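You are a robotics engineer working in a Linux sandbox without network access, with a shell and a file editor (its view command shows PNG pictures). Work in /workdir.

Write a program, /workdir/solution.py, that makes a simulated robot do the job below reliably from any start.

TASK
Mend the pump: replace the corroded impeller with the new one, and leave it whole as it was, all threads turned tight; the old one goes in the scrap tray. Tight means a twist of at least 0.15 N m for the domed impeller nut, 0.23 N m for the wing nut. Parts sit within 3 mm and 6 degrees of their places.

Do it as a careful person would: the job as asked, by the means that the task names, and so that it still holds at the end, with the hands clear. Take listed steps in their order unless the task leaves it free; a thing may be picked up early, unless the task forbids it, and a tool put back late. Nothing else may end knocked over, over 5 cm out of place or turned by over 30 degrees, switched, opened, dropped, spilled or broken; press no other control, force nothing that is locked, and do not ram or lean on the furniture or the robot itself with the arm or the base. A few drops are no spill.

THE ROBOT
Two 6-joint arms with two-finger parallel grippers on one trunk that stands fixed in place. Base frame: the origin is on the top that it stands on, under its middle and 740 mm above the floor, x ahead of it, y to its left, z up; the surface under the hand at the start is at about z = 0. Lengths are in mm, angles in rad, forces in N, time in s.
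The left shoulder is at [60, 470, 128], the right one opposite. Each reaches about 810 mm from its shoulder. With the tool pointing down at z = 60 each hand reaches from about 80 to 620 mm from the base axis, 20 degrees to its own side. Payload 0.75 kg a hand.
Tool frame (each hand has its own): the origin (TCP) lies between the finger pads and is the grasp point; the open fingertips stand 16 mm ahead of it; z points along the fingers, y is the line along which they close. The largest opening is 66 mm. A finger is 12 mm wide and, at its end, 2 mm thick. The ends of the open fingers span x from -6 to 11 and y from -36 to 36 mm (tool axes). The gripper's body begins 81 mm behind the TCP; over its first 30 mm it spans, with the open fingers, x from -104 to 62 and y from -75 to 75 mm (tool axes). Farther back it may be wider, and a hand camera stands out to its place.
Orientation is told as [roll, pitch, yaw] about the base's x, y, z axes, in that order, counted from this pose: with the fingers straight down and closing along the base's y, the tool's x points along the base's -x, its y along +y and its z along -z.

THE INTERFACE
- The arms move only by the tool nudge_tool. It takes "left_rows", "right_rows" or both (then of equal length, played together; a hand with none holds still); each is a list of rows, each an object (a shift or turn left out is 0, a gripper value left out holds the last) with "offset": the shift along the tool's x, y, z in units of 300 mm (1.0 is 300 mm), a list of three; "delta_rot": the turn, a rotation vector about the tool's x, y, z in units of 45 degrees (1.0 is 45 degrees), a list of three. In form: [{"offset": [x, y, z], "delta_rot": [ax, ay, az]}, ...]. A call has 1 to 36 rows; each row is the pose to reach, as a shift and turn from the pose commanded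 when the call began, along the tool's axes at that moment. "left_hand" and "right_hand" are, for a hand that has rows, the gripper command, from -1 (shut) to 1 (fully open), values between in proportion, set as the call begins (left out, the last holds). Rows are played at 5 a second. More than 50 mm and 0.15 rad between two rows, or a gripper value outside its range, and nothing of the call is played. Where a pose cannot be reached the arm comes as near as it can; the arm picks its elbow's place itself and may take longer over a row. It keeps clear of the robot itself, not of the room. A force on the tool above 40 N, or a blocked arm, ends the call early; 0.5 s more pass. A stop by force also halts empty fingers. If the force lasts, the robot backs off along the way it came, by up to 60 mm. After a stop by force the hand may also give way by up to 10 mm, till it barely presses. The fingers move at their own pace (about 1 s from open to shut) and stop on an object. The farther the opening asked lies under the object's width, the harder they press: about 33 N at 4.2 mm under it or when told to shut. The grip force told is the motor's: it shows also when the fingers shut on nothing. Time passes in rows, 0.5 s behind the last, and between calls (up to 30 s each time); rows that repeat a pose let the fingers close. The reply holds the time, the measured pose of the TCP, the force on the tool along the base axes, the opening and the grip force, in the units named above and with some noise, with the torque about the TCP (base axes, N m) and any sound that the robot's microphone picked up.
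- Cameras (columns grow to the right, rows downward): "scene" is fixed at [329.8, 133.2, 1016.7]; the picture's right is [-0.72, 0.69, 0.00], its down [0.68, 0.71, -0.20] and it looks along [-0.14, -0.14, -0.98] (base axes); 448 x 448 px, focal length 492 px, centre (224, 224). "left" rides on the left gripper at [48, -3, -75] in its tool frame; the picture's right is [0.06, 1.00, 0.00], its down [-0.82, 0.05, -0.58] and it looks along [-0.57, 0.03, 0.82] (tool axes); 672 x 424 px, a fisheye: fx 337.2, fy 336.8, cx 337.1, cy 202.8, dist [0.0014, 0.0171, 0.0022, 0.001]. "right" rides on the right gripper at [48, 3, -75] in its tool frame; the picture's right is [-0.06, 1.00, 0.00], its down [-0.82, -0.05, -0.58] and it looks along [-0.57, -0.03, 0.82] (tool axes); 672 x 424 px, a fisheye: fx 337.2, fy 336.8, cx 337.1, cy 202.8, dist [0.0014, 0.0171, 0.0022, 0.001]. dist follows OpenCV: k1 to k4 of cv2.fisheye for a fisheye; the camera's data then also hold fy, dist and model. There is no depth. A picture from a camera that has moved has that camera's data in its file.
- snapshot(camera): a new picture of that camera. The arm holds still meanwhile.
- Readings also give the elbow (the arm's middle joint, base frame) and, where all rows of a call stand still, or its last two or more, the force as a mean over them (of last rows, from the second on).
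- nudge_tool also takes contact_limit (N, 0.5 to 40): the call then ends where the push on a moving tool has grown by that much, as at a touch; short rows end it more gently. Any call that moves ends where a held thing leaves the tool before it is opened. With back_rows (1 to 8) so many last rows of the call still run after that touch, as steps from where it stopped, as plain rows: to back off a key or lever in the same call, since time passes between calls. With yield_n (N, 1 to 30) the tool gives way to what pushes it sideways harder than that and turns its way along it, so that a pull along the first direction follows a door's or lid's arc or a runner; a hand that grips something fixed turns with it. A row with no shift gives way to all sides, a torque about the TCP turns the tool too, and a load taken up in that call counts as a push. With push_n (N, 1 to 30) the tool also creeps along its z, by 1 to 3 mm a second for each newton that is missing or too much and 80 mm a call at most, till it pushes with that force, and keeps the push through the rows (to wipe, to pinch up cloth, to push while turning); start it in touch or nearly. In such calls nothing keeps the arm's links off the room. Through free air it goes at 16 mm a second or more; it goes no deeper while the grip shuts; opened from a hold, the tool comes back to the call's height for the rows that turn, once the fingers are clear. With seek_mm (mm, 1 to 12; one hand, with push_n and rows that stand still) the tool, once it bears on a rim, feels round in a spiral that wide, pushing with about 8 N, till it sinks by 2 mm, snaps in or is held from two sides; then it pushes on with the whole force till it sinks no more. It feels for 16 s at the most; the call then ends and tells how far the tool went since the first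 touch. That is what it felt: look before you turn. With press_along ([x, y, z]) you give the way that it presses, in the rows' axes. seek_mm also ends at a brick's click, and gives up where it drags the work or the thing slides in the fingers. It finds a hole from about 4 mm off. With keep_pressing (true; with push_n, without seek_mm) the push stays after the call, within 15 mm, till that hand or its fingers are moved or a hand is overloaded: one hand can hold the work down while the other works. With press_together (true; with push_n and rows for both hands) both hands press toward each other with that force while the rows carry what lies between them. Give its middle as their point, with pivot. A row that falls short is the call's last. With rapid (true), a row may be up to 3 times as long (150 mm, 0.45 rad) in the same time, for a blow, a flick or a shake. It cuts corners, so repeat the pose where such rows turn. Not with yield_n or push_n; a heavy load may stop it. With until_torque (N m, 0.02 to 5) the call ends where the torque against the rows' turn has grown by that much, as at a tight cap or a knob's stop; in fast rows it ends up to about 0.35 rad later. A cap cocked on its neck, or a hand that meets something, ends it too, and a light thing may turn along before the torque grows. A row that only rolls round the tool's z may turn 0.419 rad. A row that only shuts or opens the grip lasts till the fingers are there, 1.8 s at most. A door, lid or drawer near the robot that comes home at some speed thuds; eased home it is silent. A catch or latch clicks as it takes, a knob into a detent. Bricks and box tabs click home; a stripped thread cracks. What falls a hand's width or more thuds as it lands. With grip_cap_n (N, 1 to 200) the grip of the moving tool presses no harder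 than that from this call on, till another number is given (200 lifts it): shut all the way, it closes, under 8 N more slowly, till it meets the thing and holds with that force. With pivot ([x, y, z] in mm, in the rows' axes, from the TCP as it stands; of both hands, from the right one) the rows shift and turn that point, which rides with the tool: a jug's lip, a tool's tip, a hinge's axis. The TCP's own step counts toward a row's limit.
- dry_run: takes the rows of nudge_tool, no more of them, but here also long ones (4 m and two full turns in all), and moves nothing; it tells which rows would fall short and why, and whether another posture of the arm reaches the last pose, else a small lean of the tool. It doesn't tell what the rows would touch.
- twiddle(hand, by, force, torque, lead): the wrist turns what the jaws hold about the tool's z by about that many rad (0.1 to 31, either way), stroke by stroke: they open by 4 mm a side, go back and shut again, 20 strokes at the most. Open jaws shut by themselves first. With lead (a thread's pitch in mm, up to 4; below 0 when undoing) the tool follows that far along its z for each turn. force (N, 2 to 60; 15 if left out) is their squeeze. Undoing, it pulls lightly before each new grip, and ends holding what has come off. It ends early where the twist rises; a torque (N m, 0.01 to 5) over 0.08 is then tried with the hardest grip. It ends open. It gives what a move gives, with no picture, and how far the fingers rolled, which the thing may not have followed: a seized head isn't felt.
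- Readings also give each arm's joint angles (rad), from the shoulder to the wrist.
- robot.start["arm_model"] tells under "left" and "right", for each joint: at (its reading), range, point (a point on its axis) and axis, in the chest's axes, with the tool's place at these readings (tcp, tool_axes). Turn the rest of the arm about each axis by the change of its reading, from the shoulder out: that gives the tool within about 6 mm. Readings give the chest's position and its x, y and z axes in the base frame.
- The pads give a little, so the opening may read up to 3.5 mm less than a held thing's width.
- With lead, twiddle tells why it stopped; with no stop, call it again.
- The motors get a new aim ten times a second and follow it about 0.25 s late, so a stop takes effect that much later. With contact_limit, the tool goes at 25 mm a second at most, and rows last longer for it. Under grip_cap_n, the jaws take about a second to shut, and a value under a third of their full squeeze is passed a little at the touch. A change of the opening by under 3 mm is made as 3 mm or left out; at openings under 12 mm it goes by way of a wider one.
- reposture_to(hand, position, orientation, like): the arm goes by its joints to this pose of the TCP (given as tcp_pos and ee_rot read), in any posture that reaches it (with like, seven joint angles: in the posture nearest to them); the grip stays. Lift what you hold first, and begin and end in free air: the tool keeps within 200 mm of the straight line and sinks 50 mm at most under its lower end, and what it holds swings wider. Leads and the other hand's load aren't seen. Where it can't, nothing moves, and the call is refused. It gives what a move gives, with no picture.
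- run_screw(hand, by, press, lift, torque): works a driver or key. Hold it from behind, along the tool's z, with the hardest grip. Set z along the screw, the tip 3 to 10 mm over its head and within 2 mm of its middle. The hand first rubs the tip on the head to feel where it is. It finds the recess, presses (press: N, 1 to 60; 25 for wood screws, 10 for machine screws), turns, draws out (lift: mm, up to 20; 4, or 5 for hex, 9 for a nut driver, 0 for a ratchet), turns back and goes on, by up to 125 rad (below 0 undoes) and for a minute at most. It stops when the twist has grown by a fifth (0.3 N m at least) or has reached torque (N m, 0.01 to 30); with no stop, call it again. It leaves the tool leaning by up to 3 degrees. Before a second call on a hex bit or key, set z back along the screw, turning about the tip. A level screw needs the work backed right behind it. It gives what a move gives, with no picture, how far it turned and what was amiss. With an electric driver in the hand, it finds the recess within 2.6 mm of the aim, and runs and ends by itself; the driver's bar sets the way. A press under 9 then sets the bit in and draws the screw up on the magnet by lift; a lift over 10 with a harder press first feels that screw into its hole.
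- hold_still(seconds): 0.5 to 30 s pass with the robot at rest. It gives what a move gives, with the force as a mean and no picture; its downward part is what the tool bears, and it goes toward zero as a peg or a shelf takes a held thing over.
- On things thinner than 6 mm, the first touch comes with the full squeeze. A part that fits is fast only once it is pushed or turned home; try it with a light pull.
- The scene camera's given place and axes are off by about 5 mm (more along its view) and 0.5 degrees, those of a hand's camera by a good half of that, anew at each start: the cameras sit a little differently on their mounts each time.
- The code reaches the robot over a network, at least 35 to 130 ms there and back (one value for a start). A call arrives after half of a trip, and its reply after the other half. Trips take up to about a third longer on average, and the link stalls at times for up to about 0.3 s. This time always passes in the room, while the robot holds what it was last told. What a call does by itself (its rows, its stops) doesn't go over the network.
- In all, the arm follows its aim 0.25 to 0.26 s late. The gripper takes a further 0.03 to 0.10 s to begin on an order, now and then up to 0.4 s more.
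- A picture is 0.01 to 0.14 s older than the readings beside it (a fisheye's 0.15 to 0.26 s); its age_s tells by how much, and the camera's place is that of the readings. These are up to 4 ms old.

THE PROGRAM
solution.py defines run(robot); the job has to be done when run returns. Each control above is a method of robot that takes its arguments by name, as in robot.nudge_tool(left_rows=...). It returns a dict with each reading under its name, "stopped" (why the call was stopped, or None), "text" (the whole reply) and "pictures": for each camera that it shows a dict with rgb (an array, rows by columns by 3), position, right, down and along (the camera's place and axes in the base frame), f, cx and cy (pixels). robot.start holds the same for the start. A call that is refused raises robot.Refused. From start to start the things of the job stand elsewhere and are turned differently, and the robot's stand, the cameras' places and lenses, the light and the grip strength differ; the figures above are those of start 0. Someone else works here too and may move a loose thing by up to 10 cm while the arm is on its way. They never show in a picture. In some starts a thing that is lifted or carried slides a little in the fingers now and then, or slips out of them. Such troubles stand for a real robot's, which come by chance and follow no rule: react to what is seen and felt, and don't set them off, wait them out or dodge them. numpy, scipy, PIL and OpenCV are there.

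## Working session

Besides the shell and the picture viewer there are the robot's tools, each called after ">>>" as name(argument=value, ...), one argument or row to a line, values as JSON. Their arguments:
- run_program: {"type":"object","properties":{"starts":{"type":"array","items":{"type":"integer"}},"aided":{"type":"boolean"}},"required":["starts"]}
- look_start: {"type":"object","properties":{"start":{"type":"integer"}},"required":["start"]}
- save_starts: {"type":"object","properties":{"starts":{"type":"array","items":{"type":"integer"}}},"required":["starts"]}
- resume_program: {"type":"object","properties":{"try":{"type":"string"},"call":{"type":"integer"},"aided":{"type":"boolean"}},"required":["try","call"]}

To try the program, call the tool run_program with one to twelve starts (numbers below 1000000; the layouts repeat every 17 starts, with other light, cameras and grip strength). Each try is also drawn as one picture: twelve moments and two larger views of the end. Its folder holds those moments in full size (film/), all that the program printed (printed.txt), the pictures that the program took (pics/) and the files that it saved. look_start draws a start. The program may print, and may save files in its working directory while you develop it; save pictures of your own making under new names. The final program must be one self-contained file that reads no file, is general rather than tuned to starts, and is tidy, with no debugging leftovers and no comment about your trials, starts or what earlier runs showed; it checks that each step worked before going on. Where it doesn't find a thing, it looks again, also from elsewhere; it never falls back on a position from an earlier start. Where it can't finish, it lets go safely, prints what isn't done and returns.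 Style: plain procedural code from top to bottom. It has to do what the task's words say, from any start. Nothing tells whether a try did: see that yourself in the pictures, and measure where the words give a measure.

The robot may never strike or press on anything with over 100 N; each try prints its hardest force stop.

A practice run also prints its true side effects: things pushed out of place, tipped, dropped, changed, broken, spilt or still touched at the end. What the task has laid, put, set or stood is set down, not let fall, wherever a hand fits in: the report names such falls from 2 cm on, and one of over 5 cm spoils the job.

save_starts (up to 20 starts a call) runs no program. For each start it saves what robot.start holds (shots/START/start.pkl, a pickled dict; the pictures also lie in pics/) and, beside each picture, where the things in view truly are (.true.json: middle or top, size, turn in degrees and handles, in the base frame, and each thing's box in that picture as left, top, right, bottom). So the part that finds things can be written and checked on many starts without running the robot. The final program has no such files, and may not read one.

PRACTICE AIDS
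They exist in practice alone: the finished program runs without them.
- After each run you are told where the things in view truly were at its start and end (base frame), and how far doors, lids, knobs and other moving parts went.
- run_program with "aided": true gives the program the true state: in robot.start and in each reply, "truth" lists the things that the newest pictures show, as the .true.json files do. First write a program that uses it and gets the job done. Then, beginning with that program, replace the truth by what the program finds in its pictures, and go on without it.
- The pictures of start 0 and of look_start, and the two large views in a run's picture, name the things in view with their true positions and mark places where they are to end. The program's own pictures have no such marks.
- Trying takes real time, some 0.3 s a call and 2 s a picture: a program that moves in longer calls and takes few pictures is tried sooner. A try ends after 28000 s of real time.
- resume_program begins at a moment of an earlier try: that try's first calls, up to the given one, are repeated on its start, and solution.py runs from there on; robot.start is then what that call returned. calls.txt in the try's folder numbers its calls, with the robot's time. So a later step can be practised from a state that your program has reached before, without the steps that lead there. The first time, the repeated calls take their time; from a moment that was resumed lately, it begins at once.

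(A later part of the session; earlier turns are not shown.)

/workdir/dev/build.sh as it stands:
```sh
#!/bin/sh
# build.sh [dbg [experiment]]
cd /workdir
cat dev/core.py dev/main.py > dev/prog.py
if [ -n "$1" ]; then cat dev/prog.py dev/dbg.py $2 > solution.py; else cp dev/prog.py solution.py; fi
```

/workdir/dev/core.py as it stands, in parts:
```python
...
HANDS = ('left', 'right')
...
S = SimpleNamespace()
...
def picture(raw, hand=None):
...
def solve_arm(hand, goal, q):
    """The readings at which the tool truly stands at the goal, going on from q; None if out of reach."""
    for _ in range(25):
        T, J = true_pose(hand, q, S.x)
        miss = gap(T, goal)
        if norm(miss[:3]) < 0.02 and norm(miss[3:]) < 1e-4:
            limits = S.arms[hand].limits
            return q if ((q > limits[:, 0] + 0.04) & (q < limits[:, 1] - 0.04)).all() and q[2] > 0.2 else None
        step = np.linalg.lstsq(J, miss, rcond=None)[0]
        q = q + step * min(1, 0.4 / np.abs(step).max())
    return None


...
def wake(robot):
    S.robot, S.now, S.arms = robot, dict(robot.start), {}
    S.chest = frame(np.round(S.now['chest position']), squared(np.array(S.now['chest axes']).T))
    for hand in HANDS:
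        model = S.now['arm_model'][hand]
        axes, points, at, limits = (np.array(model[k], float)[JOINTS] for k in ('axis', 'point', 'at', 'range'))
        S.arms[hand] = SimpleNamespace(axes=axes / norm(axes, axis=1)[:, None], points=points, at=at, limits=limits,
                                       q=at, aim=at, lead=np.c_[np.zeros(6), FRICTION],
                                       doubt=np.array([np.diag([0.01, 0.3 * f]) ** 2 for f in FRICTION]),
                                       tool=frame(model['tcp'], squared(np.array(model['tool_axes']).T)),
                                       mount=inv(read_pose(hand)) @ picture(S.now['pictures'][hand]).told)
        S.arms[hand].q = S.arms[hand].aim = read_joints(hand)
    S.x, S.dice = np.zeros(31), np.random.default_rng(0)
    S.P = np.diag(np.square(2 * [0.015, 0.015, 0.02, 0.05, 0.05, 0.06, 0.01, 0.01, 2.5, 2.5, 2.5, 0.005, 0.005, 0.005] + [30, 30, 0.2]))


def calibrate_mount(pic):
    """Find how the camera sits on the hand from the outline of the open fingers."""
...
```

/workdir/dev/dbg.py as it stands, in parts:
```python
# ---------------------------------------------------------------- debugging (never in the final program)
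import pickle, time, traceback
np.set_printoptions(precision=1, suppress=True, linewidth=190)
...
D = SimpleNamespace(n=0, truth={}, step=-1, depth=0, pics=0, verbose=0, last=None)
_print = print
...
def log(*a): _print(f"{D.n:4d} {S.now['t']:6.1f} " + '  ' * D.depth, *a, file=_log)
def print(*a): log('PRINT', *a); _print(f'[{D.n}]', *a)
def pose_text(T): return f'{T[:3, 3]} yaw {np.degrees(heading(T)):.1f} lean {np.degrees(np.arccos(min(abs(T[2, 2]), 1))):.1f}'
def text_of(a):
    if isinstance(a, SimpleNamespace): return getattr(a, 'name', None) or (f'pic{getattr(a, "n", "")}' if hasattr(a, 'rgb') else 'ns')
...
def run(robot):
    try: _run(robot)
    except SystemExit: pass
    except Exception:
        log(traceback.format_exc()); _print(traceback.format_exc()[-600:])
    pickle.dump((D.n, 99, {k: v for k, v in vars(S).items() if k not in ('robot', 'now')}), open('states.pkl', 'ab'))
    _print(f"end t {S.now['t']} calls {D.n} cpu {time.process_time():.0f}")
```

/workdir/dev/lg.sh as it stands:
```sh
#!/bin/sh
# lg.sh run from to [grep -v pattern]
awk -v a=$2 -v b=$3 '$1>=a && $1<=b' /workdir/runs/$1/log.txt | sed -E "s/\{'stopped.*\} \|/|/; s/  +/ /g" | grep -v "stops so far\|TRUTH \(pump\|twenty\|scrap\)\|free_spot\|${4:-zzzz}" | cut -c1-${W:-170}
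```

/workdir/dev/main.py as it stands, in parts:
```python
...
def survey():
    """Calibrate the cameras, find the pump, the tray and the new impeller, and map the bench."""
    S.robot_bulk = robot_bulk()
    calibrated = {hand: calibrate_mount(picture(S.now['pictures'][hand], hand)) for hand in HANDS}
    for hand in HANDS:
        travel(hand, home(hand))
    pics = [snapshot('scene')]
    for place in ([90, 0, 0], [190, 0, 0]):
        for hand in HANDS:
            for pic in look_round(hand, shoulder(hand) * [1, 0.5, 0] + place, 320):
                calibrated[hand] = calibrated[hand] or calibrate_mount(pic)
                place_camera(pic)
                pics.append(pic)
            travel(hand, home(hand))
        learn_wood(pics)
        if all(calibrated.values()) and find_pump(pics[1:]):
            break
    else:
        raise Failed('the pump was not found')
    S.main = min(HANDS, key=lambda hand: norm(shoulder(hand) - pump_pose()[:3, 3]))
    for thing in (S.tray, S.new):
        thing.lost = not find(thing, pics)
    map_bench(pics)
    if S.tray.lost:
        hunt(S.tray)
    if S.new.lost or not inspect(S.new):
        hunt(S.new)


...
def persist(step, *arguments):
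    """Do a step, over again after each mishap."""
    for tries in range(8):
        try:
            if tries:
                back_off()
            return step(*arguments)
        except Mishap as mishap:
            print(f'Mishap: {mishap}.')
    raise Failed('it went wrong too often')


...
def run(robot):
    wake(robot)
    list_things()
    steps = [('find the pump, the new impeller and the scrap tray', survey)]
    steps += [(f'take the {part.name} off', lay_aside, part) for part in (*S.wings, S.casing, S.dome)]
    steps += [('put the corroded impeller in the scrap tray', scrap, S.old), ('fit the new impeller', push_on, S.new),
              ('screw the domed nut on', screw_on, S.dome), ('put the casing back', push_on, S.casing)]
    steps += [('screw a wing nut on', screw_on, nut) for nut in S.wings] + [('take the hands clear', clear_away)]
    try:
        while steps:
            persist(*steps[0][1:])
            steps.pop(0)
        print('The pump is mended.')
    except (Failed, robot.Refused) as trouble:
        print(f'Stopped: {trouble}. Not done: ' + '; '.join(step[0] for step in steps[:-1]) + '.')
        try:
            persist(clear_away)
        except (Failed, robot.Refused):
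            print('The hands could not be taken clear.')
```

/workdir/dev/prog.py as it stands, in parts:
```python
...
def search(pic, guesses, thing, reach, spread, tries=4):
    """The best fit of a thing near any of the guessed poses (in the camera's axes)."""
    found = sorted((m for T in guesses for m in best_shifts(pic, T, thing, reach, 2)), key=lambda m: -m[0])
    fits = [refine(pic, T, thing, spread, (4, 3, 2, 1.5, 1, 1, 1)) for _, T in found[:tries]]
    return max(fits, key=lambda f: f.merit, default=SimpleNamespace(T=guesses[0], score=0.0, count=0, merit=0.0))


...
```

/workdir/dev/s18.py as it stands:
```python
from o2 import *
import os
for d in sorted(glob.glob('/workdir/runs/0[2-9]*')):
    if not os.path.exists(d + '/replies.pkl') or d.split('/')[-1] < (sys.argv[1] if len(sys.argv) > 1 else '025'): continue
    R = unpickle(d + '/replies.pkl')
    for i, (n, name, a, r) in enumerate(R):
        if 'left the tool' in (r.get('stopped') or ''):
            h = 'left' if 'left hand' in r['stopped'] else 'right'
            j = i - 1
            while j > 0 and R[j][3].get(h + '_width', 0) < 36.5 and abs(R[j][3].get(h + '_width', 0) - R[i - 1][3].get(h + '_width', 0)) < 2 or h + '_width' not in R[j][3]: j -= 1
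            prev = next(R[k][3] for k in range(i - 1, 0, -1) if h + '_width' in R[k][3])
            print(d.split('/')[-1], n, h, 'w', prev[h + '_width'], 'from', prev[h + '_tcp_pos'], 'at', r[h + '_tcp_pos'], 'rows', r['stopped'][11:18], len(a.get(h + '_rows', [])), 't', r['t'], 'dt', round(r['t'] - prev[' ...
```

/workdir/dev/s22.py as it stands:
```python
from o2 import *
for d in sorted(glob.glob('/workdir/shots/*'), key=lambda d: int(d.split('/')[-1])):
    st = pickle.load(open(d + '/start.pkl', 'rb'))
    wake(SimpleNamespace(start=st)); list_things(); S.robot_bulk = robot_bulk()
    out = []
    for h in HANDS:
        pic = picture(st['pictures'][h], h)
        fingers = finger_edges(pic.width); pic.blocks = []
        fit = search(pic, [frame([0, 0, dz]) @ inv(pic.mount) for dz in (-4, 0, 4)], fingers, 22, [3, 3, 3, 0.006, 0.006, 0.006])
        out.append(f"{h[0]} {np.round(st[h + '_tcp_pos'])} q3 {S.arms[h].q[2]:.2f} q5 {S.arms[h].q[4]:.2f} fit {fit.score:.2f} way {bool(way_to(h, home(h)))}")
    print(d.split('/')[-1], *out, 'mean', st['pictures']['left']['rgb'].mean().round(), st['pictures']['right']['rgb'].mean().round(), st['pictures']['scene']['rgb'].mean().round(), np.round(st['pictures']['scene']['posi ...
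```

```bash
cd /workdir/runs && for d in 03[2-9]_start*; do if grep -q "> tighten_dome" $d/log.txt; then python - "$d" <<'EOF'
import sys,re
d=sys.argv[1]
L=open(d+'/log.txt').read().split('\n')
i=max(k for k,l in enumerate(L) if '> tighten_dome' in l)
idle=L[i].split()[-1]
tw=[];g=[];yaw=[]
for l in L[i:]:
    if '==== step' in l: break
    m=re.search(r'stroke domed nut .*=> (\S+) .* g (\S+)',l)
    if m: tw.append(m[1]); g.append(m[2])
    m=re.search(r'TRUTH domed impeller nut \((.*)\)',l)
    if m: yaw.append(m[1].split(', ')[3][:-2])
pre=[re.search(r'TRUTH domed impeller nut \((.*)\)',l)[1].split(', ')[3][:-2] for l in L[:i] if 'TRUTH domed' in l][-4:]
print(d, 'idle',idle,'tw',*tw,'g',g[0],'yaw',*pre,'|',*yaw)
EOF
fi; done
```

```text
032_start1 idle 0.04 tw 0.22 0.20 0.24 0.20 0.19 0.23 0.20 0.23 g 32.9 yaw 58 35 29 16 | 15 14 13
032_start2 idle 0.03 tw 0.24 0.18 0.24 0.17 0.20 0.20 0.23 g 32.4 yaw -129 -152 -158 -175 | -176 -177 -178 -179
033_start14 idle 0.04 tw 0.20 0.25 0.28 0.24 g 32.4 yaw 13 -10 -16 -34 | -35 -36
033_start9 idle 0.03 tw 0.24 0.26 0.24 0.23 g 32.9 yaw -76 -99 -105 -117 | -120 -121 -122
034_start16 idle 0.05 tw 0.25 0.17 0.22 0.22 0.18 0.21 0.20 0.22 0.17 0.21 g 32.7 yaw -31 179 156 150 | 144 143 142 141 140
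034_start21 idle 0.05 tw 0.24 0.20 0.22 0.25 0.21 0.19 0.17 0.20 0.21 0.18 g 33.5 yaw 95 72 66 53 | 52 51 50 49 48
034_start22 idle 0.04 tw 0.26 0.24 0.23 0.24 g 32.7 yaw 56 33 27 15 | 14 13 12
034_start24 idle 0.04 tw 0.20 0.17 0.20 0.19 0.20 0.18 0.18 0.23 0.16 0.21 g 33.3 yaw 154 131 125 108 | 107 106 105
034_start25 idle 0.05 tw 0.18 0.18 0.20 0.19 0.21 0.16 0.21 0.19 0.21 0.20 g 33.2 yaw 31 8 2 -11 | -12 -13 -14 -15
034_start3 idle 0.04 tw 0.21 0.20 0.19 0.20 0.20 0.19 0.20 0.16 0.20 0.17 g 32.5 yaw 129 124 123 113 | 112 111 110 109
038_start27 idle 0.04 tw 0.22 0.21 0.23 0.25 g 31.9 yaw -37 -59 -65 -80 | -81
038_start28 idle 0.05 tw 0.25 0.27 0.24 0.26 g 32.7 yaw -61 -84 -89 -106 | -107 -108
038_start29 idle 0.04 tw 0.24 0.23 0.26 0.16 g 32.7 yaw 171 148 142 127 | 126
038_start30 idle 0.05 tw 0.22 0.29 0.24 0.26 g 32.7 yaw -167 170 164 149 | 148 147 146
038_start32 idle 0.05 tw 0.23 0.23 0.22 0.22 g 33.1 yaw 172 149 144 133 | 132 131
038_start34 idle 0.03 tw 0.18 0.23 0.17 0.22 0.23 g 33.0 yaw -80 -85 -86 -96 | -97 -98
038_start35 idle 0.05 tw 0.14 0.22 0.26 0.31 g 33.1 yaw -150 59 37 31 | 23 20
038_start36 idle 0.03 tw 0.20 0.20 0.17 0.16 0.20 g 33.0 yaw 42 -109 -132 -138 | -148 -150 -151
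038_start37 idle 0.02 tw 0.21 0.25 0.23 0.25 g 32.5 yaw -84 124 101 95 | 86 85
038_start40 idle 0.04 tw 0.21 0.26 0.23 0.23 g 33.0 yaw -2 -25 -30 -47 | -48
038_start41 idle 0.03 tw 0.23 0.24 0.25 0.21 g 32.8 yaw 152 147 146 132 | 131
038_start43 idle 0.04 tw 0.22 0.25 0.27 0.20 g 32.7 yaw -123 -146 -152 -167 | -168 -169
039_start19 idle 0.04 tw 0.19 0.22 0.20 0.21 0.23 g 33.1 yaw -153 -176 178 162 | 161 160 159
039_start28 idle 0.06 tw 0.18 0.30 0.23 0.24 g 32.9 yaw -89 -112 -118 -125 | -126 -129 -130
039_start29 idle 0.05 tw 0.24 0.28 0.29 0.29 g 32.9 yaw 148 125 119 106 | 105 104
039_start45 idle 0.05 tw 0.21 0.25 0.15 0.20 0.25 0.27 g 32.8 yaw -108 -114 -115 -126 | -127 -128 -129
039_start46 idle 0.04 tw 0.21 0.25 0.21 0.24 g 32.8 yaw 124 119 118 104 | 103 102
039_start50 idle 0.04 tw 0.20 0.23 0.21 0.21 g 31.5 yaw -68 -69 141 121 | 120 119 118
```

```bash
cd /workdir/dev && python - <<'EOF'
import re
c = open('core.py').read()
c = c.replace('''    """The readings at which the tool truly stands at the goal, going on from q; None if out of reach."""
    for _ in range(25):''', '''    """The readings at which the tool truly stands at the goal, going on from q; None if that leads too near a joint's limit."""
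    low, high = S.arms[hand].limits.T
    low, high = np.minimum(low + [0.04, 0.04, 0.17, 0.04, 0.04, 0.04], q - 0.001), np.maximum(high - 0.04, q + 0.001)
    for _ in range(25):''')
c = c.replace('''            limits = S.arms[hand].limits
            return q if ((q > limits[:, 0] + 0.04) & (q < limits[:, 1] - 0.04)).all() and q[2] > 0.2 else None
''', '''            return q if ((q > low) & (q < high)).all() else None
''')
c = c.replace('''+ [30, 30, 0.2]))

''', '''+ [30, 30, 0.2]))
    S.calibrated = {hand: calibrate_mount(picture(S.now['pictures'][hand], hand)) for hand in HANDS}

''')
open('core.py', 'w').write(c)
m = open('main.py').read()
m = m.replace('''    calibrated = {hand: calibrate_mount(picture(S.now['pictures'][hand], hand)) for hand in HANDS}
''', '')
m = m.replace("calibrated[hand] = calibrated[hand] or", "S.calibrated[hand] = S.calibrated[hand] or").replace("all(calibrated.values())", "all(S.calibrated.values())")
m = m.replace("        except Mishap as mishap:\n", "        except (Mishap, ValueError, S.robot.Refused) as mishap:\n")
m = m.replace("    except (Failed, robot.Refused) as trouble:", "    except Exception as trouble:").replace("        except (Failed, robot.Refused):", "        except Exception:")
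open('main.py', 'w').write(m)
d = open('dbg.py').read()
d = d.replace("def print(*a): log('PRINT', *a); _print(f'[{D.n}]', *a)", """def print(*a):
    log('PRINT', *a); _print(f'[{D.n}]', *a)
    if sys.exc_info()[0] not in (None, Mishap, Failed): log(traceback.format_exc()); _print(traceback.format_exc()[-500:])""").replace("import pickle, time, traceback", "import pickle, sys, time, traceback")
open('dbg.py', 'w').write(d)
EOF
./build.sh dbg && python s22.py | grep -c "way True r .* way True"; python s22.py | grep False
```

```text
78
```

>>> run_program(
  starts=[104,221,238,229,200,201,202,203,205,207,213,254],
  aided=true,
)

```text
start 104: the program ran to its end; ended at 1192 s after 626 calls; force stops 0; side effects: none; picture: runs/046_start104/film.png
truly, at the start (base frame, mm): new impeller middle [239.0, 283.0, 10.0], turned 107.0 degrees; blue pump casing middle [128.0, -20.0, 125.0], turned 90.0 degrees; domed impeller nut middle [140.0, -20.0, 136.0], turned 90.0 degrees; wing nut middle [140.0, -78.0, 138.0], turned 90.0 degrees; wing nut middle [140.0, 38.0, 138.0], turned 90.0 degrees; corroded impeller middle [140.0, -20.0, 117.0], turned 90.0 degrees; scrap top [67.0, 224.0, 4.0], turned 106.0 degrees; scrap tray middle [67.0, 224.0, 16.0], turned 106.0 degrees
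truly, at the end (base frame, mm): new impeller middle [140.0, -20.0, 117.0], turned 89.0 degrees; blue pump casing middle [129.0, -19.0, 125.0], turned 90.0 degrees; domed impeller nut middle [140.0, -20.0, 136.0], turned 166.0 degrees; wing nut middle [140.0, -78.0, 138.0], turned -65.0 degrees; wing nut middle [140.0, 38.0, 138.0], turned 127.0 degrees; corroded impeller middle [74.0, 227.0, 14.0], turned 62.0 degrees; scrap top [67.0, 223.0, 4.0], turned 106.0 degrees; scrap tray middle [67.0, 223.0, 16.0], turned 106.0 degrees
[626] The pump is mended.
end t 1192.2 calls 626 cpu 85

start 221: the program ran to its end; ended at 1135 s after 600 calls; force stops 0; side effects: none; picture: runs/046_start221/film.png
truly, at the start (base frame, mm): new impeller middle [273.0, -111.0, 10.0], turned -17.0 degrees; blue pump casing middle [128.0, -70.0, 125.0], turned 90.0 degrees; domed impeller nut middle [140.0, -70.0, 136.0], turned 90.0 degrees; wing nut middle [140.0, -128.0, 138.0], turned 90.0 degrees; wing nut middle [140.0, -12.0, 138.0], turned 90.0 degrees; scrap top [191.0, 166.0, 4.0], turned 168.0 degrees; scrap tray middle [191.0, 166.0, 16.0], turned 168.0 degrees
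truly, at the end (base frame, mm): shaft seal middle [140.0, -70.0, 103.0], turned 90.0 degrees; new impeller middle [140.0, -70.0, 117.0], turned 89.0 degrees; blue pump casing middle [128.0, -69.0, 125.0], turned 90.0 degrees; domed impeller nut middle [140.0, -70.0, 136.0], turned -129.0 degrees; wing nut middle [140.0, -128.0, 138.0], turned -80.0 degrees; wing nut middle [140.0, -12.0, 138.0], turned -71.0 degrees; corroded impeller middle [202.0, 156.0, 14.0], turned 59.0 degrees; scrap top [191.0, 166.0, 4.0], turned 168.0 degrees; scrap tray middle [191.0, 166.0, 16.0], turned 168.0 degrees
[600] The pump is mended.
end t 1135.1 calls 600 cpu 83

start 238: the program ran to its end; ended at 1161 s after 624 calls; force stops 0; side effects: none; picture: runs/046_start238/film.png
truly, at the start (base frame, mm): new impeller middle [273.0, -111.0, 10.0], turned -17.0 degrees; blue pump casing middle [128.0, -70.0, 125.0], turned 90.0 degrees; domed impeller nut middle [140.0, -70.0, 136.0], turned 90.0 degrees; wing nut middle [140.0, -128.0, 138.0], turned 90.0 degrees; wing nut middle [140.0, -12.0, 138.0], turned 90.0 degrees; scrap top [191.0, 166.0, 4.0], turned 168.0 degrees; scrap tray middle [191.0, 166.0, 16.0], turned 168.0 degrees
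truly, at the end (base frame, mm): shaft seal middle [140.0, -70.0, 103.0], turned 88.0 degrees; new impeller middle [140.0, -70.0, 117.0], turned 89.0 degrees; blue pump casing middle [129.0, -70.0, 125.0], turned 90.0 degrees; domed impeller nut middle [140.0, -70.0, 136.0], turned -129.0 degrees; wing nut middle [140.0, -128.0, 138.0], turned -79.0 degrees; wing nut middle [140.0, -12.0, 138.0], turned -71.0 degrees; corroded impeller middle [194.0, 160.0, 14.0], turned 61.0 degrees; scrap top [191.0, 166.0, 4.0], turned 168.0 degrees; scrap tray middle [191.0, 166.0, 16.0], turned 168.0 degrees
[624] The pump is mended.
end t 1160.5 calls 624 cpu 82

start 229: the program ran to its end; ended at 1152 s after 631 calls; force stops 0; side effects: none; picture: runs/046_start229/film.png
truly, at the start (base frame, mm): new impeller middle [190.0, -77.0, 10.0], turned 130.0 degrees; blue pump casing middle [172.0, 70.0, 125.0], turned -90.0 degrees; domed impeller nut middle [160.0, 70.0, 136.0], turned -90.0 degrees; wing nut middle [160.0, 128.0, 138.0], turned -90.0 degrees; wing nut middle [160.0, 12.0, 138.0], turned -90.0 degrees; corroded impeller middle [160.0, 70.0, 117.0], turned -90.0 degrees; scrap top [104.0, -259.0, 4.0], turned 108.0 degrees; pump leaflet middle [405.0, 79.0, 133.0], turned -109.0 degrees; scrap tray middle [104.0, -259.0, 16.0], turned 108.0 degrees; twenty tooth gear middle [400.0, 350.0, 10.0], turned -82.0 degrees
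truly, at the end (base frame, mm): blue pump casing middle [171.0, 70.0, 125.0], turned -90.0 degrees; domed impeller nut middle [160.0, 70.0, 136.0], turned 10.0 degrees; wing nut middle [160.0, 128.0, 138.0], turned 14.0 degrees; wing nut middle [160.0, 12.0, 138.0], turned 33.0 degrees; corroded impeller middle [106.0, -243.0, 14.0], turned -124.0 degrees; scrap top [104.0, -259.0, 4.0], turned 108.0 degrees; twenty tooth gear middle [400.0, 350.0, 10.0], turned -82.0 degrees; scrap tray middle [104.0, -259.0, 16.0], turned 108.0 degrees; pump leaflet middle [405.0, 79.0, 133.0], turned -109.0 degrees
[631] The pump is mended.
end t 1152.1 calls 631 cpu 78

start 200: the program ran to its end; ended at 608 s after 279 calls; force stops 0; side effects: pm impeller old was dropped, not set down; picture: runs/046_start200/film.png
truly, at the start (base frame, mm): new impeller middle [174.0, 224.0, 10.0], turned 54.0 degrees; blue pump casing middle [172.0, 70.0, 125.0], turned -90.0 degrees; domed impeller nut middle [160.0, 70.0, 136.0], turned -90.0 degrees; wing nut middle [160.0, 128.0, 138.0], turned -90.0 degrees; wing nut middle [160.0, 12.0, 138.0], turned -90.0 degrees; corroded impeller middle [160.0, 70.0, 117.0], turned -90.0 degrees; scrap top [167.0, -306.0, 4.0], turned -62.0 degrees; pump leaflet middle [430.0, 74.0, 133.0], turned -106.0 degrees; scrap tray middle [167.0, -306.0, 16.0], turned -62.0 degrees; twenty tooth gear middle [400.0, 350.0, 10.0], turned -82.0 degrees
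truly, at the end (base frame, mm): shaft seal middle [160.0, 70.0, 103.0], turned -90.0 degrees; new impeller middle [174.0, 224.0, 10.0], turned 54.0 degrees; blue pump casing middle [54.0, 211.0, 29.0], turned -90.0 degrees; domed impeller nut middle [198.0, 310.0, 10.0], turned -82.0 degrees; wing nut middle [244.0, 251.0, 11.0], turned -145.0 degrees; wing nut middle [130.0, 289.0, 11.0], turned -60.0 degrees; corroded impeller middle [59.0, 45.0, 10.0], turned 74.0 degrees; scrap top [167.0, -306.0, 4.0], turned -62.0 degrees; twenty tooth gear middle [400.0, 350.0, 10.0], turned -82.0 degrees; scrap tray middle [167.0, -306.0, 16.0], turned -62.0 degrees; pump leaflet middle [430.0, 74.0, 133.0], turned -106.0 degrees
[268] Mishap: the corroded impeller slipped out of the fingers.
[275] Stopped: no hand can get at the corroded impeller. Not done: put the corroded impeller in the scrap tray; fit the new impeller; screw the domed nut on; put the casing back; screw a wing nut on; screw a wing nut on.
end t 607.6 calls 279 cpu 63

start 201: the program ran to its end; ended at 1274 s after 714 calls; force stops 0; side effects: none; picture: runs/046_start201/film.png
truly, at the start (base frame, mm): new impeller middle [77.0, -154.0, 10.0], turned -30.0 degrees; blue pump casing middle [172.0, -30.0, 125.0], turned -90.0 degrees; domed impeller nut middle [160.0, -30.0, 136.0], turned -90.0 degrees; wing nut middle [160.0, 28.0, 138.0], turned -90.0 degrees; wing nut middle [160.0, -88.0, 138.0], turned -90.0 degrees; scrap top [138.0, -304.0, 4.0], turned -110.0 degrees; scrap tray middle [138.0, -304.0, 16.0], turned -110.0 degrees; twenty tooth gear middle [400.0, 250.0, 10.0], turned -82.0 degrees
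truly, at the end (base frame, mm): new impeller middle [160.0, -30.0, 117.0], turned -92.0 degrees; blue pump casing middle [171.0, -30.0, 125.0], turned -91.0 degrees; domed impeller nut middle [160.0, -30.0, 136.0], turned -23.0 degrees; wing nut middle [160.0, 28.0, 138.0], turned 96.0 degrees; wing nut middle [160.0, -88.0, 138.0], turned -23.0 degrees; corroded impeller middle [144.0, -302.0, 14.0], turned -32.0 degrees; scrap top [138.0, -304.0, 4.0], turned -110.0 degrees; twenty tooth gear middle [400.0, 250.0, 10.0], turned -82.0 degrees; scrap tray middle [138.0, -304.0, 16.0], turned -110.0 degrees; pump leaflet middle [476.0, -115.0, 133.0], turned -79.0 degrees
[519] Mishap: the wing nut has slid in the fingers.
[521] Mishap: the wing nut slipped out of the fingers.
[714] The pump is mended.
end t 1274.0 calls 714 cpu 89

start 202: the program ran to its end; ended at 1231 s after 653 calls; force stops 0; side effects: none; picture: runs/046_start202/film.png
truly, at the start (base frame, mm): new impeller middle [197.0, -77.0, 10.0], turned 7.0 degrees; blue pump casing middle [172.0, 70.0, 125.0], turned -90.0 degrees; domed impeller nut middle [160.0, 70.0, 136.0], turned -90.0 degrees; wing nut middle [160.0, 128.0, 138.0], turned -90.0 degrees; wing nut middle [160.0, 12.0, 138.0], turned -90.0 degrees; scrap top [50.0, -182.0, 4.0], turned -29.0 degrees; pump leaflet middle [410.0, -13.0, 133.0], turned -80.0 degrees; twenty tooth gear middle [400.0, 350.0, 10.0], turned -82.0 degrees; scrap tray middle [50.0, -182.0, 16.0], turned -29.0 degrees
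truly, at the end (base frame, mm): blue pump casing middle [171.0, 70.0, 125.0], turned -90.0 degrees; domed impeller nut middle [160.0, 70.0, 136.0], turned 130.0 degrees; wing nut middle [160.0, 128.0, 138.0], turned -23.0 degrees; wing nut middle [160.0, 12.0, 138.0], turned 35.0 degrees; corroded impeller middle [49.0, -187.0, 14.0], turned -120.0 degrees; scrap top [50.0, -182.0, 4.0], turned -29.0 degrees; twenty tooth gear middle [400.0, 350.0, 10.0], turned -82.0 degrees
[653] The pump is mended.
end t 1231.4 calls 653 cpu 82

start 203: the program ran to its end; ended at 1141 s after 618 calls; force stops 0; side effects: none; picture: runs/046_start203/film.png
truly, at the start (base frame, mm): new impeller middle [162.0, 134.0, 10.0], turned 163.0 degrees; blue pump casing middle [78.0, -70.0, 125.0], turned 90.0 degrees; wing nut middle [90.0, -128.0, 138.0], turned 90.0 degrees; wing nut middle [90.0, -12.0, 138.0], turned 90.0 degrees; scrap top [11.0, 268.0, 4.0], turned 83.0 degrees; scrap tray middle [11.0, 268.0, 16.0], turned 83.0 degrees
truly, at the end (base frame, mm): new impeller middle [90.0, -70.0, 117.0], turned 88.0 degrees; blue pump casing middle [79.0, -69.0, 125.0], turned 90.0 degrees; domed impeller nut middle [90.0, -70.0, 136.0], turned 111.0 degrees; wing nut middle [90.0, -128.0, 138.0], turned 112.0 degrees; wing nut middle [90.0, -12.0, 138.0], turned 115.0 degrees; corroded impeller middle [18.0, 264.0, 14.0], turned 2.0 degrees; scrap top [11.0, 267.0, 4.0], turned 83.0 degrees; scrap tray middle [11.0, 267.0, 16.0], turned 83.0 degrees
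[618] The pump is mended.
end t 1140.9 calls 618 cpu 86

start 205: the program ran to its end; ended at 1141 s after 594 calls; force stops 0; side effects: none; picture: runs/046_start205/film.png
truly, at the start (base frame, mm): new impeller middle [209.0, -68.0, 10.0], turned 82.0 degrees; blue pump casing middle [172.0, 70.0, 125.0], turned -90.0 degrees; domed impeller nut middle [160.0, 70.0, 136.0], turned -90.0 degrees; wing nut middle [160.0, 128.0, 138.0], turned -90.0 degrees; wing nut middle [160.0, 12.0, 138.0], turned -90.0 degrees; corroded impeller middle [160.0, 70.0, 117.0], turned -90.0 degrees; scrap top [262.0, -269.0, 4.0], turned -115.0 degrees; pump leaflet middle [464.0, 76.0, 133.0], turned -100.0 degrees; scrap tray middle [262.0, -269.0, 16.0], turned -115.0 degrees; twenty tooth gear middle [400.0, 350.0, 10.0], turned -82.0 degrees
truly, at the end (base frame, mm): blue pump casing middle [171.0, 70.0, 125.0], turned -90.0 degrees; domed impeller nut middle [160.0, 70.0, 136.0], turned -50.0 degrees; wing nut middle [160.0, 128.0, 138.0], turned -138.0 degrees; wing nut middle [160.0, 12.0, 138.0], turned 23.0 degrees; corroded impeller middle [258.0, -274.0, 14.0], turned -33.0 degrees; scrap top [262.0, -269.0, 4.0], turned -115.0 degrees; twenty tooth gear middle [400.0, 350.0, 10.0], turned -82.0 degrees; scrap tray middle [262.0, -269.0, 16.0], turned -115.0 degrees; pump leaflet middle [464.0, 76.0, 133.0], turned -100.0 degrees
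[594] The pump is mended.
end t 1140.9 calls 594 cpu 83

start 207: the program ran to its end; ended at 1222 s after 687 calls; force stops 0; side effects: none; picture: runs/046_start207/film.png
truly, at the start (base frame, mm): new impeller middle [39.0, -188.0, 10.0], turned 55.0 degrees; blue pump casing middle [172.0, 70.0, 125.0], turned -90.0 degrees; domed impeller nut middle [160.0, 70.0, 136.0], turned -90.0 degrees; wing nut middle [160.0, 128.0, 138.0], turned -90.0 degrees; wing nut middle [160.0, 12.0, 138.0], turned -90.0 degrees; scrap top [220.0, -208.0, 4.0], turned -98.0 degrees; pump leaflet middle [447.0, -51.0, 133.0], turned -79.0 degrees; scrap tray middle [220.0, -208.0, 16.0], turned -98.0 degrees; twenty tooth gear middle [400.0, 350.0, 10.0], turned -82.0 degrees
truly, at the end (base frame, mm): blue pump casing middle [172.0, 70.0, 125.0], turned -90.0 degrees; domed impeller nut middle [160.0, 70.0, 136.0], turned 111.0 degrees; wing nut middle [160.0, 128.0, 138.0], turned -137.0 degrees; wing nut middle [160.0, 12.0, 138.0], turned -158.0 degrees; corroded impeller middle [221.0, -217.0, 14.0], turned -150.0 degrees; scrap top [220.0, -208.0, 4.0], turned -98.0 degrees; twenty tooth gear middle [400.0, 350.0, 10.0], turned -82.0 degrees; scrap tray middle [220.0, -208.0, 16.0], turned -98.0 degrees; pump leaflet middle [447.0, -51.0, 133.0], turned -79.0 degrees
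[687] The pump is mended.
end t 1222.4 calls 687 cpu 82

start 213: the program ran to its end; ended at 1231 s after 658 calls; force stops 0; side effects: none; picture: runs/046_start213/film.png
truly, at the start (base frame, mm): new impeller middle [295.0, -5.0, 10.0], turned 155.0 degrees; blue pump casing middle [128.0, -70.0, 125.0], turned 90.0 degrees; domed impeller nut middle [140.0, -70.0, 136.0], turned 90.0 degrees; wing nut middle [140.0, -128.0, 138.0], turned 90.0 degrees; wing nut middle [140.0, -12.0, 138.0], turned 90.0 degrees; scrap top [112.0, 166.0, 4.0], turned 59.0 degrees; scrap tray middle [112.0, 166.0, 16.0], turned 59.0 degrees
truly, at the end (base frame, mm): new impeller middle [140.0, -70.0, 117.0], turned 88.0 degrees; blue pump casing middle [128.0, -70.0, 125.0], turned 90.0 degrees; wing nut middle [140.0, -128.0, 138.0], turned -70.0 degrees; wing nut middle [140.0, -12.0, 138.0], turned -69.0 degrees; corroded impeller middle [113.0, 162.0, 14.0], turned 149.0 degrees; scrap top [113.0, 166.0, 4.0], turned 59.0 degrees; scrap tray middle [113.0, 166.0, 16.0], turned 59.0 degrees
[296] Mishap: the corroded impeller slipped out of the fingers.
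[658] The pump is mended.
end t 1230.9 calls 658 cpu 94

start 254: the program ran to its end; ended at 599 s after 276 calls; force stops 0; side effects: pm impeller old is still touched; picture: runs/046_start254/film.png
truly, at the start (base frame, mm): new impeller middle [162.0, 134.0, 10.0], turned 163.0 degrees; blue pump casing middle [78.0, -70.0, 125.0], turned 90.0 degrees; domed impeller nut middle [90.0, -70.0, 136.0], turned 90.0 degrees; wing nut middle [90.0, -128.0, 138.0], turned 90.0 degrees; wing nut middle [90.0, -12.0, 138.0], turned 90.0 degrees; scrap tray middle [11.0, 268.0, 16.0], turned 83.0 degrees
truly, at the end (base frame, mm): shaft seal middle [90.0, -70.0, 103.0], turned 90.0 degrees; new impeller middle [162.0, 134.0, 10.0], turned 163.0 degrees; blue pump casing middle [117.0, -261.0, 29.0], turned 90.0 degrees; domed impeller nut middle [218.0, -192.0, 10.0], turned 64.0 degrees; wing nut middle [220.0, -330.0, 11.0], turned 80.0 degrees; wing nut middle [19.0, -240.0, 11.0], turned 120.0 degrees; corroded impeller middle [52.0, -23.0, 92.0], turned 154.0 degrees; scrap top [11.0, 268.0, 4.0], turned 83.0 degrees; scrap tray middle [11.0, 268.0, 16.0], turned 83.0 degrees
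[154] Mishap: the wing nut slipped out of the fingers.
[266] Mishap: the corroded impeller slipped out of the fingers.
[272] Stopped: no hand can get at the corroded impeller. Not done: put the corroded impeller in the scrap tray; fit the new impeller; screw the domed nut on; put the casing back; screw a wing nut on; screw a wing nut on.
end t 599.0 calls 276 cpu 66
```

```bash
cd /workdir/dev; python s18.py 046; W=230 ./lg.sh 046_start200 255 279 | cut -c1-230; echo; W=230 ./lg.sh 046_start254 258 276 | cut -c1-230
```

```text
046_start200 268 right w 21.9 from [168.2, 53.6, 160.2] at [166.0, -107.6, 185.9] rows row 7 ( 18 t 578.1 dt 3.2
046_start201 521 right w 15.7 from [157.0, -88.7, 187.7] at [51.2, -180.4, 101.4] rows row 9 ( 11 t 926.0 dt 3.0
046_start213 296 left w 22.2 from [145.1, -68.0, 135.1] at [145.2, -66.5, 159.0] rows row 10  12 t 610.0 dt 2.8
046_start254 154 right w 15.7 from [88.6, -130.2, 162.4] at [223.2, -337.3, 168.4] rows row 12  17 t 347.9 dt 4.2
046_start254 266 left w 22.0 from [90.8, -63.9, 164.6] at [66.5, 33.7, 189.1] rows row 7 ( 22 t 565.2 dt 2.4
 255 549.4 TRUTH domed impeller nut (198.0, 310.0, 10.0, -82.0, 1)
 256 550.5 TRUTH domed impeller nut (198.0, 310.0, 10.0, -82.0, 0)
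 258 553.7 fit DOMED_NUT pic258 score 0.75 n 120 [208.2 308.7 1.5] yaw -90.3 lean 0.2 off [ 0.7 -0. 1. -0.2 0.2 -0. ]
 258 553.7 - see_loose pic258 domed nut => True 
 258 553.7 ======== step 5 scrap corroded impeller cpu 52
 258 553.7 - plan corroded impeller left [ 178. -311.1 4. ] => [None, inf] 
 258 553.7 - plan corroded impeller right [ 178. -311.1 4. ] => [ns, 2.03] 
 258 553.7 > take corroded impeller right ns
 259 561.8 - travel left [310. 399.5 320. ] yaw -0.0 lean 0.0 => None | l [308.6 401.4 317.9] yaw 0.5 lean 0.9 q6 0.22 F [-1.1, -0.2, -1.9] T [-0.07, -0.02, 0.02] w 34.8 g 0.0
 260 566.3 - travel right [162.7 56.4 169.5] yaw 60.0 lean 20.6 42 => None | r [169.7 51.9 159. ] yaw 59.4 lean 19.7 q6 0.44 F [0.6, 1.1, 0.9] T [-0.04, -0.01, -0.02] w 42.1 g 0.1
 261 566.3 fit pump pic261 score 0.67 n 269 [173.4 66.7 0.8] yaw -89.9 lean 0.4 off [ 1. 3.3 0.8 0.2 -0.3 0.1]
 262 567.7 - travel right [165.2 62. 152.7] yaw 59.9 lean 20.6 42 => None | r [163.6 63.3 154.5] yaw 59.8 lean 20.6 q6 0.43 F [-0.5, -3.2, -0.6] T [-0.07, 0.0, -0.06] w 42.1 g 0.0
 263 567.7 fit pump pic263 score 0.66 n 256 [169.2 68.1 0.1] yaw -90.0 lean 0.2 off [ 0.1 0. 0.1 0. -0.2 0.1]
 264 569.8 - trim right [168.2 67. 137.7] yaw 59.9 lean 20.6 1.00 => None | miss [ 0.5 -0.3 -0.3 -0.1 0.3 -0.5]
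 265 571.4 - shut_on right 22.30 2.50 => None r [167.8 66.6 137.3] yaw 60.4 lean 20.5 q6 0.42 F [-0.2, -1.6, -0.1] T [0.01, 0.01, -0.01] w 21.9 g 33.5
 266 571.4 fit IMPELLER pic266 score 0.46 n 219 [168.6 68.2 106.8] yaw -86.5 lean 0.4 off [ 0.2 -0.2 -0.5 0.2 0.3 3.5]
 266 571.4 fit IMPELLER pic266 score 0.46 n 219 [168.6 68.2 106.8] yaw -86.3 lean 0.4 off 
 267 571.4 TRUTH corroded impeller (159.0, 70.0, 145.0, -90.0, 1)
 267 574.9 - target_now corroded impeller [ 178. -311.1 4. ] => [ 178. -311.1 4. ] yaw -120.0 lean 0.0 
 267 574.9 > hover corroded impeller [ 178. -311.1 4. ] yaw -120.0 lean 0.0 110
 268 574.9 TRUTH corroded impeller (59.0, 45.0, 10.0, 74.0, 180)
 268 574.9 !! stopped in row 7 (right hand): the held thing left the tool; the commanded pose is now the measured one ['heard: thud', 'stopped in row 7 (right hand): the held thing left the tool; the commanded pose is now the meas
 268 578.1 PRINT Mishap: the corroded impeller slipped out of the fingers.
 268 578.1 > back_off
 268 578.1 > hunt corroded impeller
 269 582.9 - travel right [154.2 -66.1 225. ] yaw -61.1 lean 0.0 66 => None | r [153.7 -65.2 223.3] yaw -60.7 lean 0.3 q6 2.41 F [-0.5, -2.5, -0.9] T [0.01, 0.02, 0.04] w 65.9 g 0.0
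 270 582.9 TRUTH shaft seal (160.0, 70.0, 103.0, -90.0, 0)
 270 582.9 - find corroded impeller [pic270] [] [168.7 -92.3 170.8] 200 => False 
 271 587.3 - travel right [ 142.4 -106.9 225. ] yaw 28.9 lean 0.0 66 => None | r [ 141.7 -105.8 224.5] yaw 28.9 lean 0.2 q6 0.85 F [1.3, 2.4, 0.7] T [0.0, 0.03, -0.06] w 65.9 g 0.0
 272 587.3 fit IMPELLER pic272 score 0.54 n 158 [68.5 43.8 18.4] yaw 33.5 lean 0.3 off 
 272 587.3 - find corroded impeller [pic272] [] [168.7 -92.3 170.8] 200 => True 
 272 587.3 > inspect corroded impeller
 273 592.1 - travel right [ 310. -399.5 320. ] yaw -0.0 lean 0.0 => None | r [ 308.2 -397.4 326.5] yaw 0.4 lean 1.5 q6 0.28 F [-1.2, 0.1, -1.5] T [-0.02, 0.0, -0.05] w 65.9 g 0.1
 274 596.4 - travel left [ 68.4 43.7 118.4] yaw 30.0 lean 0.0 42 => None | l [ 69.4 41.2 117. ] yaw 29.7 lean 2.0 q6 2.04 F [1.1, -0.4, 0.2] T [0.04, 0.01, -0.03] w 41.9 g 0.1
 275 596.4 fit IMPELLER pic275 score 0.43 n 148 [67.4 44. 19.9] yaw 31.9 lean 0.5 off [ 0.7 0.7 -1.5 0.5 -0.1 1.6]
 275 596.4 fit IMPELLER pic275 score 0.44 n 146 [67.2 43.8 20.1] yaw 39.4 lean 0.4 off 
 275 596.4 - see_loose pic275 corroded impeller => True 
 275 596.4 - plan corroded impeller left [ 178. -311.1 4. ] => [None, inf] 
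 275 596.4 - plan corroded impeller right [ 178. -311.1 4. ] => [None, inf] 
 275 596.4 - plan corroded impeller left [250. 370. 0.] False => [None, inf] 
 275 596.4 PRINT Stopped: no hand can get at the corroded impeller. Not done: put the corroded impeller in the scrap tray; fit the new impeller; screw the domed nut on; put the casing back; screw a wing nut on; screw a wing nut on
 275 596.4 ======== step 6 clear_away cpu 63
 275 596.4 > back_off
 278 606.6 - travel left [310. 399.5 320. ] yaw -0.0 lean 0.0 => None | l [305.8 396.1 319.1] yaw -0.8 lean 2.0 q6 0.20 F [-1.0, -0.7, -1.9] T [0.01, -0.01, 0.05] w 53.7 g 0.1
 279 607.6 - travel right [ 310. -399.5 320. ] yaw -0.0 lean 0.0 => None | r [ 310.4 -400.1 320.9] yaw -0.2 lean 0.2 q6 0.28 F [-1.0, 0.5, 0.6] T [0.03, -0.01, -0.02] w 65.9 g 0.0

 258 554.3 - travel left [ 92.6 -55.6 169.5] yaw -90.2 lean 20.6 42 => None | l [ 90.4 -57.8 167.9] yaw -90.3 lean 20.4 q6 -0.05 F [-0.1, -0.5, 0.9] T [0.06, 0.07, 0.06] w 41.9 g 0.1
 259 554.3 fit pump pic259 score 0.62 n 261 [ 95.4 -68. -0.1] yaw 89.8 lean 0.3 off [ 1. -2.9 -0.1 0.1 -0.3 0. ]
 260 556.0 - travel left [ 92.4 -62. 152.7] yaw -90.1 lean 20.6 42 => None | l [ 91.3 -62.3 151.7] yaw -90.2 lean 20.6 q6 -0.07 F [-0.4, 0.4, 0.1] T [-0.02, -0.01, 0.05] w 41.9 g 0.0
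 261 556.0 fit pump pic261 score 0.65 n 254 [ 92.1 -68.9 -1. ] yaw 89.9 lean 0.3 off [ 0.1 0. -1. 0.1 -0.3 0. ]
 262 557.9 - trim left [ 92.4 -67.8 137.7] yaw -90.1 lean 20.6 1.00 => None | miss [ 0.2 -0.1 -0.8 0.1 0.3 0.2]
 263 559.5 - shut_on left 22.30 2.50 => None l [ 92.8 -66.9 137.9] yaw -90.2 lean 20.5 q6 -0.07 F [-0.5, -0.6, -0.6] T [0.06, 0.01, 0.02] w 22.0 g 32.9
 264 559.5 fit IMPELLER pic264 score 0.53 n 220 [ 92.8 -68.7 107.6] yaw 91.2 lean 0.8 off [ 0.9 -0.5 0.8 0.1 -0.8 1.3]
 264 559.5 fit IMPELLER pic264 score 0.54 n 221 [ 92.8 -68.6 107.6] yaw 91.2 lean 1.2 off 
 265 559.5 TRUTH corroded impeller (90.0, -69.0, 142.0, 90.0, 1)
 265 562.8 - target_now corroded impeller [ 18. 266.9 4. ] => [ 18. 266.9 4. ] yaw -0.0 lean 0.0 
 265 562.8 > hover corroded impeller [ 18. 266.9 4. ] yaw -0.0 lean 0.0 110
 266 562.8 TRUTH corroded impeller (52.0, -23.0, 92.0, 154.0, 162)
 266 562.8 !! stopped in row 7 (left hand): the held thing left the tool; the commanded pose is now the measured one ['stopped in row 7 (left hand): the held thing left the tool; the commanded pose is now the measured one']
 266 565.2 PRINT Mishap: the corroded impeller slipped out of the fingers.
 266 565.2 > back_off
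 266 565.2 > hunt corroded impeller
 267 570.0 - travel left [ 91.4 10.3 225. ] yaw 136.3 lean 0.0 66 => None | l [ 91.4 10.8 225.9] yaw 136.2 lean 0.4 q6 -2.39 F [-0.4, 3.5, -1.4] T [-0.05, 0.02, 0.05] w 65.5 g 0.1
 268 570.0 fit IMPELLER pic268 score 0.35 n 147 [ 56.1 -21.3 118.5] yaw 34.9 lean 0.2 off 
 268 570.0 fit IMPELLER pic268 score 0.32 n 147 [ 58.3 -17.8 133.2] yaw 36.9 lean 0.2 off 
 268 570.0 fit IMPELLER pic268 score 0.34 n 143 [ 68.7 -13.7 146.8] yaw 47.5 lean 0.3 off 
 268 570.0 - find corroded impeller [pic268] [] [ 69.7 31.1 167. ] 200 => True 
 268 570.0 > inspect corroded impeller
 270 581.0 - travel left [310. 399.5 320. ] yaw -0.0 lean 0.0 => None | l [306.8 398.9 319. ] yaw -0.5 lean 1.1 q6 0.27 F [-1.3, 0.6, -2.0] T [-0.02, 0.01, -0.06] w 65.5 g 0.0
 271 585.3 - travel right [ 56.1 -21.4 166.5] yaw -30.0 lean 0.0 42 => None | r [ 55.6 -21.4 159.9] yaw -30.1 lean 1.1 q6 2.16 F [-0.3, 0.0, 1.6] T [-0.02, 0.0, 0.0] w 41.8 g 0.0
 272 585.3 fit IMPELLER pic272 score 0.40 n 141 [ 48.2 -21.4 113.1] yaw 31.9 lean 0.4 off [ 6.4 4.5 5.3 -0.2 -0.4 2.9]
 272 585.3 fit IMPELLER pic272 score 0.41 n 139 [ 48.2 -21.4 113.5] yaw 50.2 lean 0.2 off 
 272 585.3 fit IMPELLER pic272 score 0.50 n 143 [ 49.2 -21.3 107.7] yaw 59.2 lean 10.7 off 
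 272 585.3 fit IMPELLER pic272 score 0.67 n 140 [ 50.3 -20.7 102.8] yaw 104.2 lean 25.6 off 
 272 585.3 fit IMPELLER pic272 score 0.70 n 141 [ 50.6 -21.1 103.1] yaw 100.6 lean 18.7 off 
 272 585.3 fit IMPELLER pic272 score 0.69 n 140 [ 50.5 -21.1 103.2] yaw 101.2 lean 19.5 off 
 272 585.3 - see_loose pic272 corroded impeller => True 
 272 585.3 - plan corroded impeller left [ 18. 266.9 4. ] => [None, inf] 
 272 585.3 - plan corroded impeller right [ 18. 266.9 4. ] => [None, inf] 
 272 585.3 - plan corroded impeller left [230. 0. 0.] False => [None, inf] 
 272 585.3 - plan corroded impeller right [ 230. -260. 0.] False => [None, inf] 
 272 585.3 PRINT Stopped: no hand can get at the corroded impeller. Not done: put the corroded impeller in the scrap tray; fit the new impeller; screw the domed nut on; put the casing back; screw a wing nut on; screw a wing nut on
 272 585.3 ======== step 6 clear_away cpu 66
 272 585.3 > back_off
 275 594.8 - travel left [310. 399.5 320. ] yaw -0.0 lean 0.0 => None | l [310.5 400.1 320.4] yaw 0.5 lean 0.2 q6 0.29 F [-0.6, 1.2, -2.8] T [-0.03, 0.01, -0.01] w 65.5 g 0.1
 276 599.0 - travel right [ 310. -399.5 320. ] yaw -0.0 lean 0.0 => None | r [ 305.4 -399.6 324. ] yaw 0.7 lean 1.1 q6 0.31 F [-0.8, -0.1, -1.6] T [-0.01, -0.05, -0.05] w 53.8 g 0.1
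```

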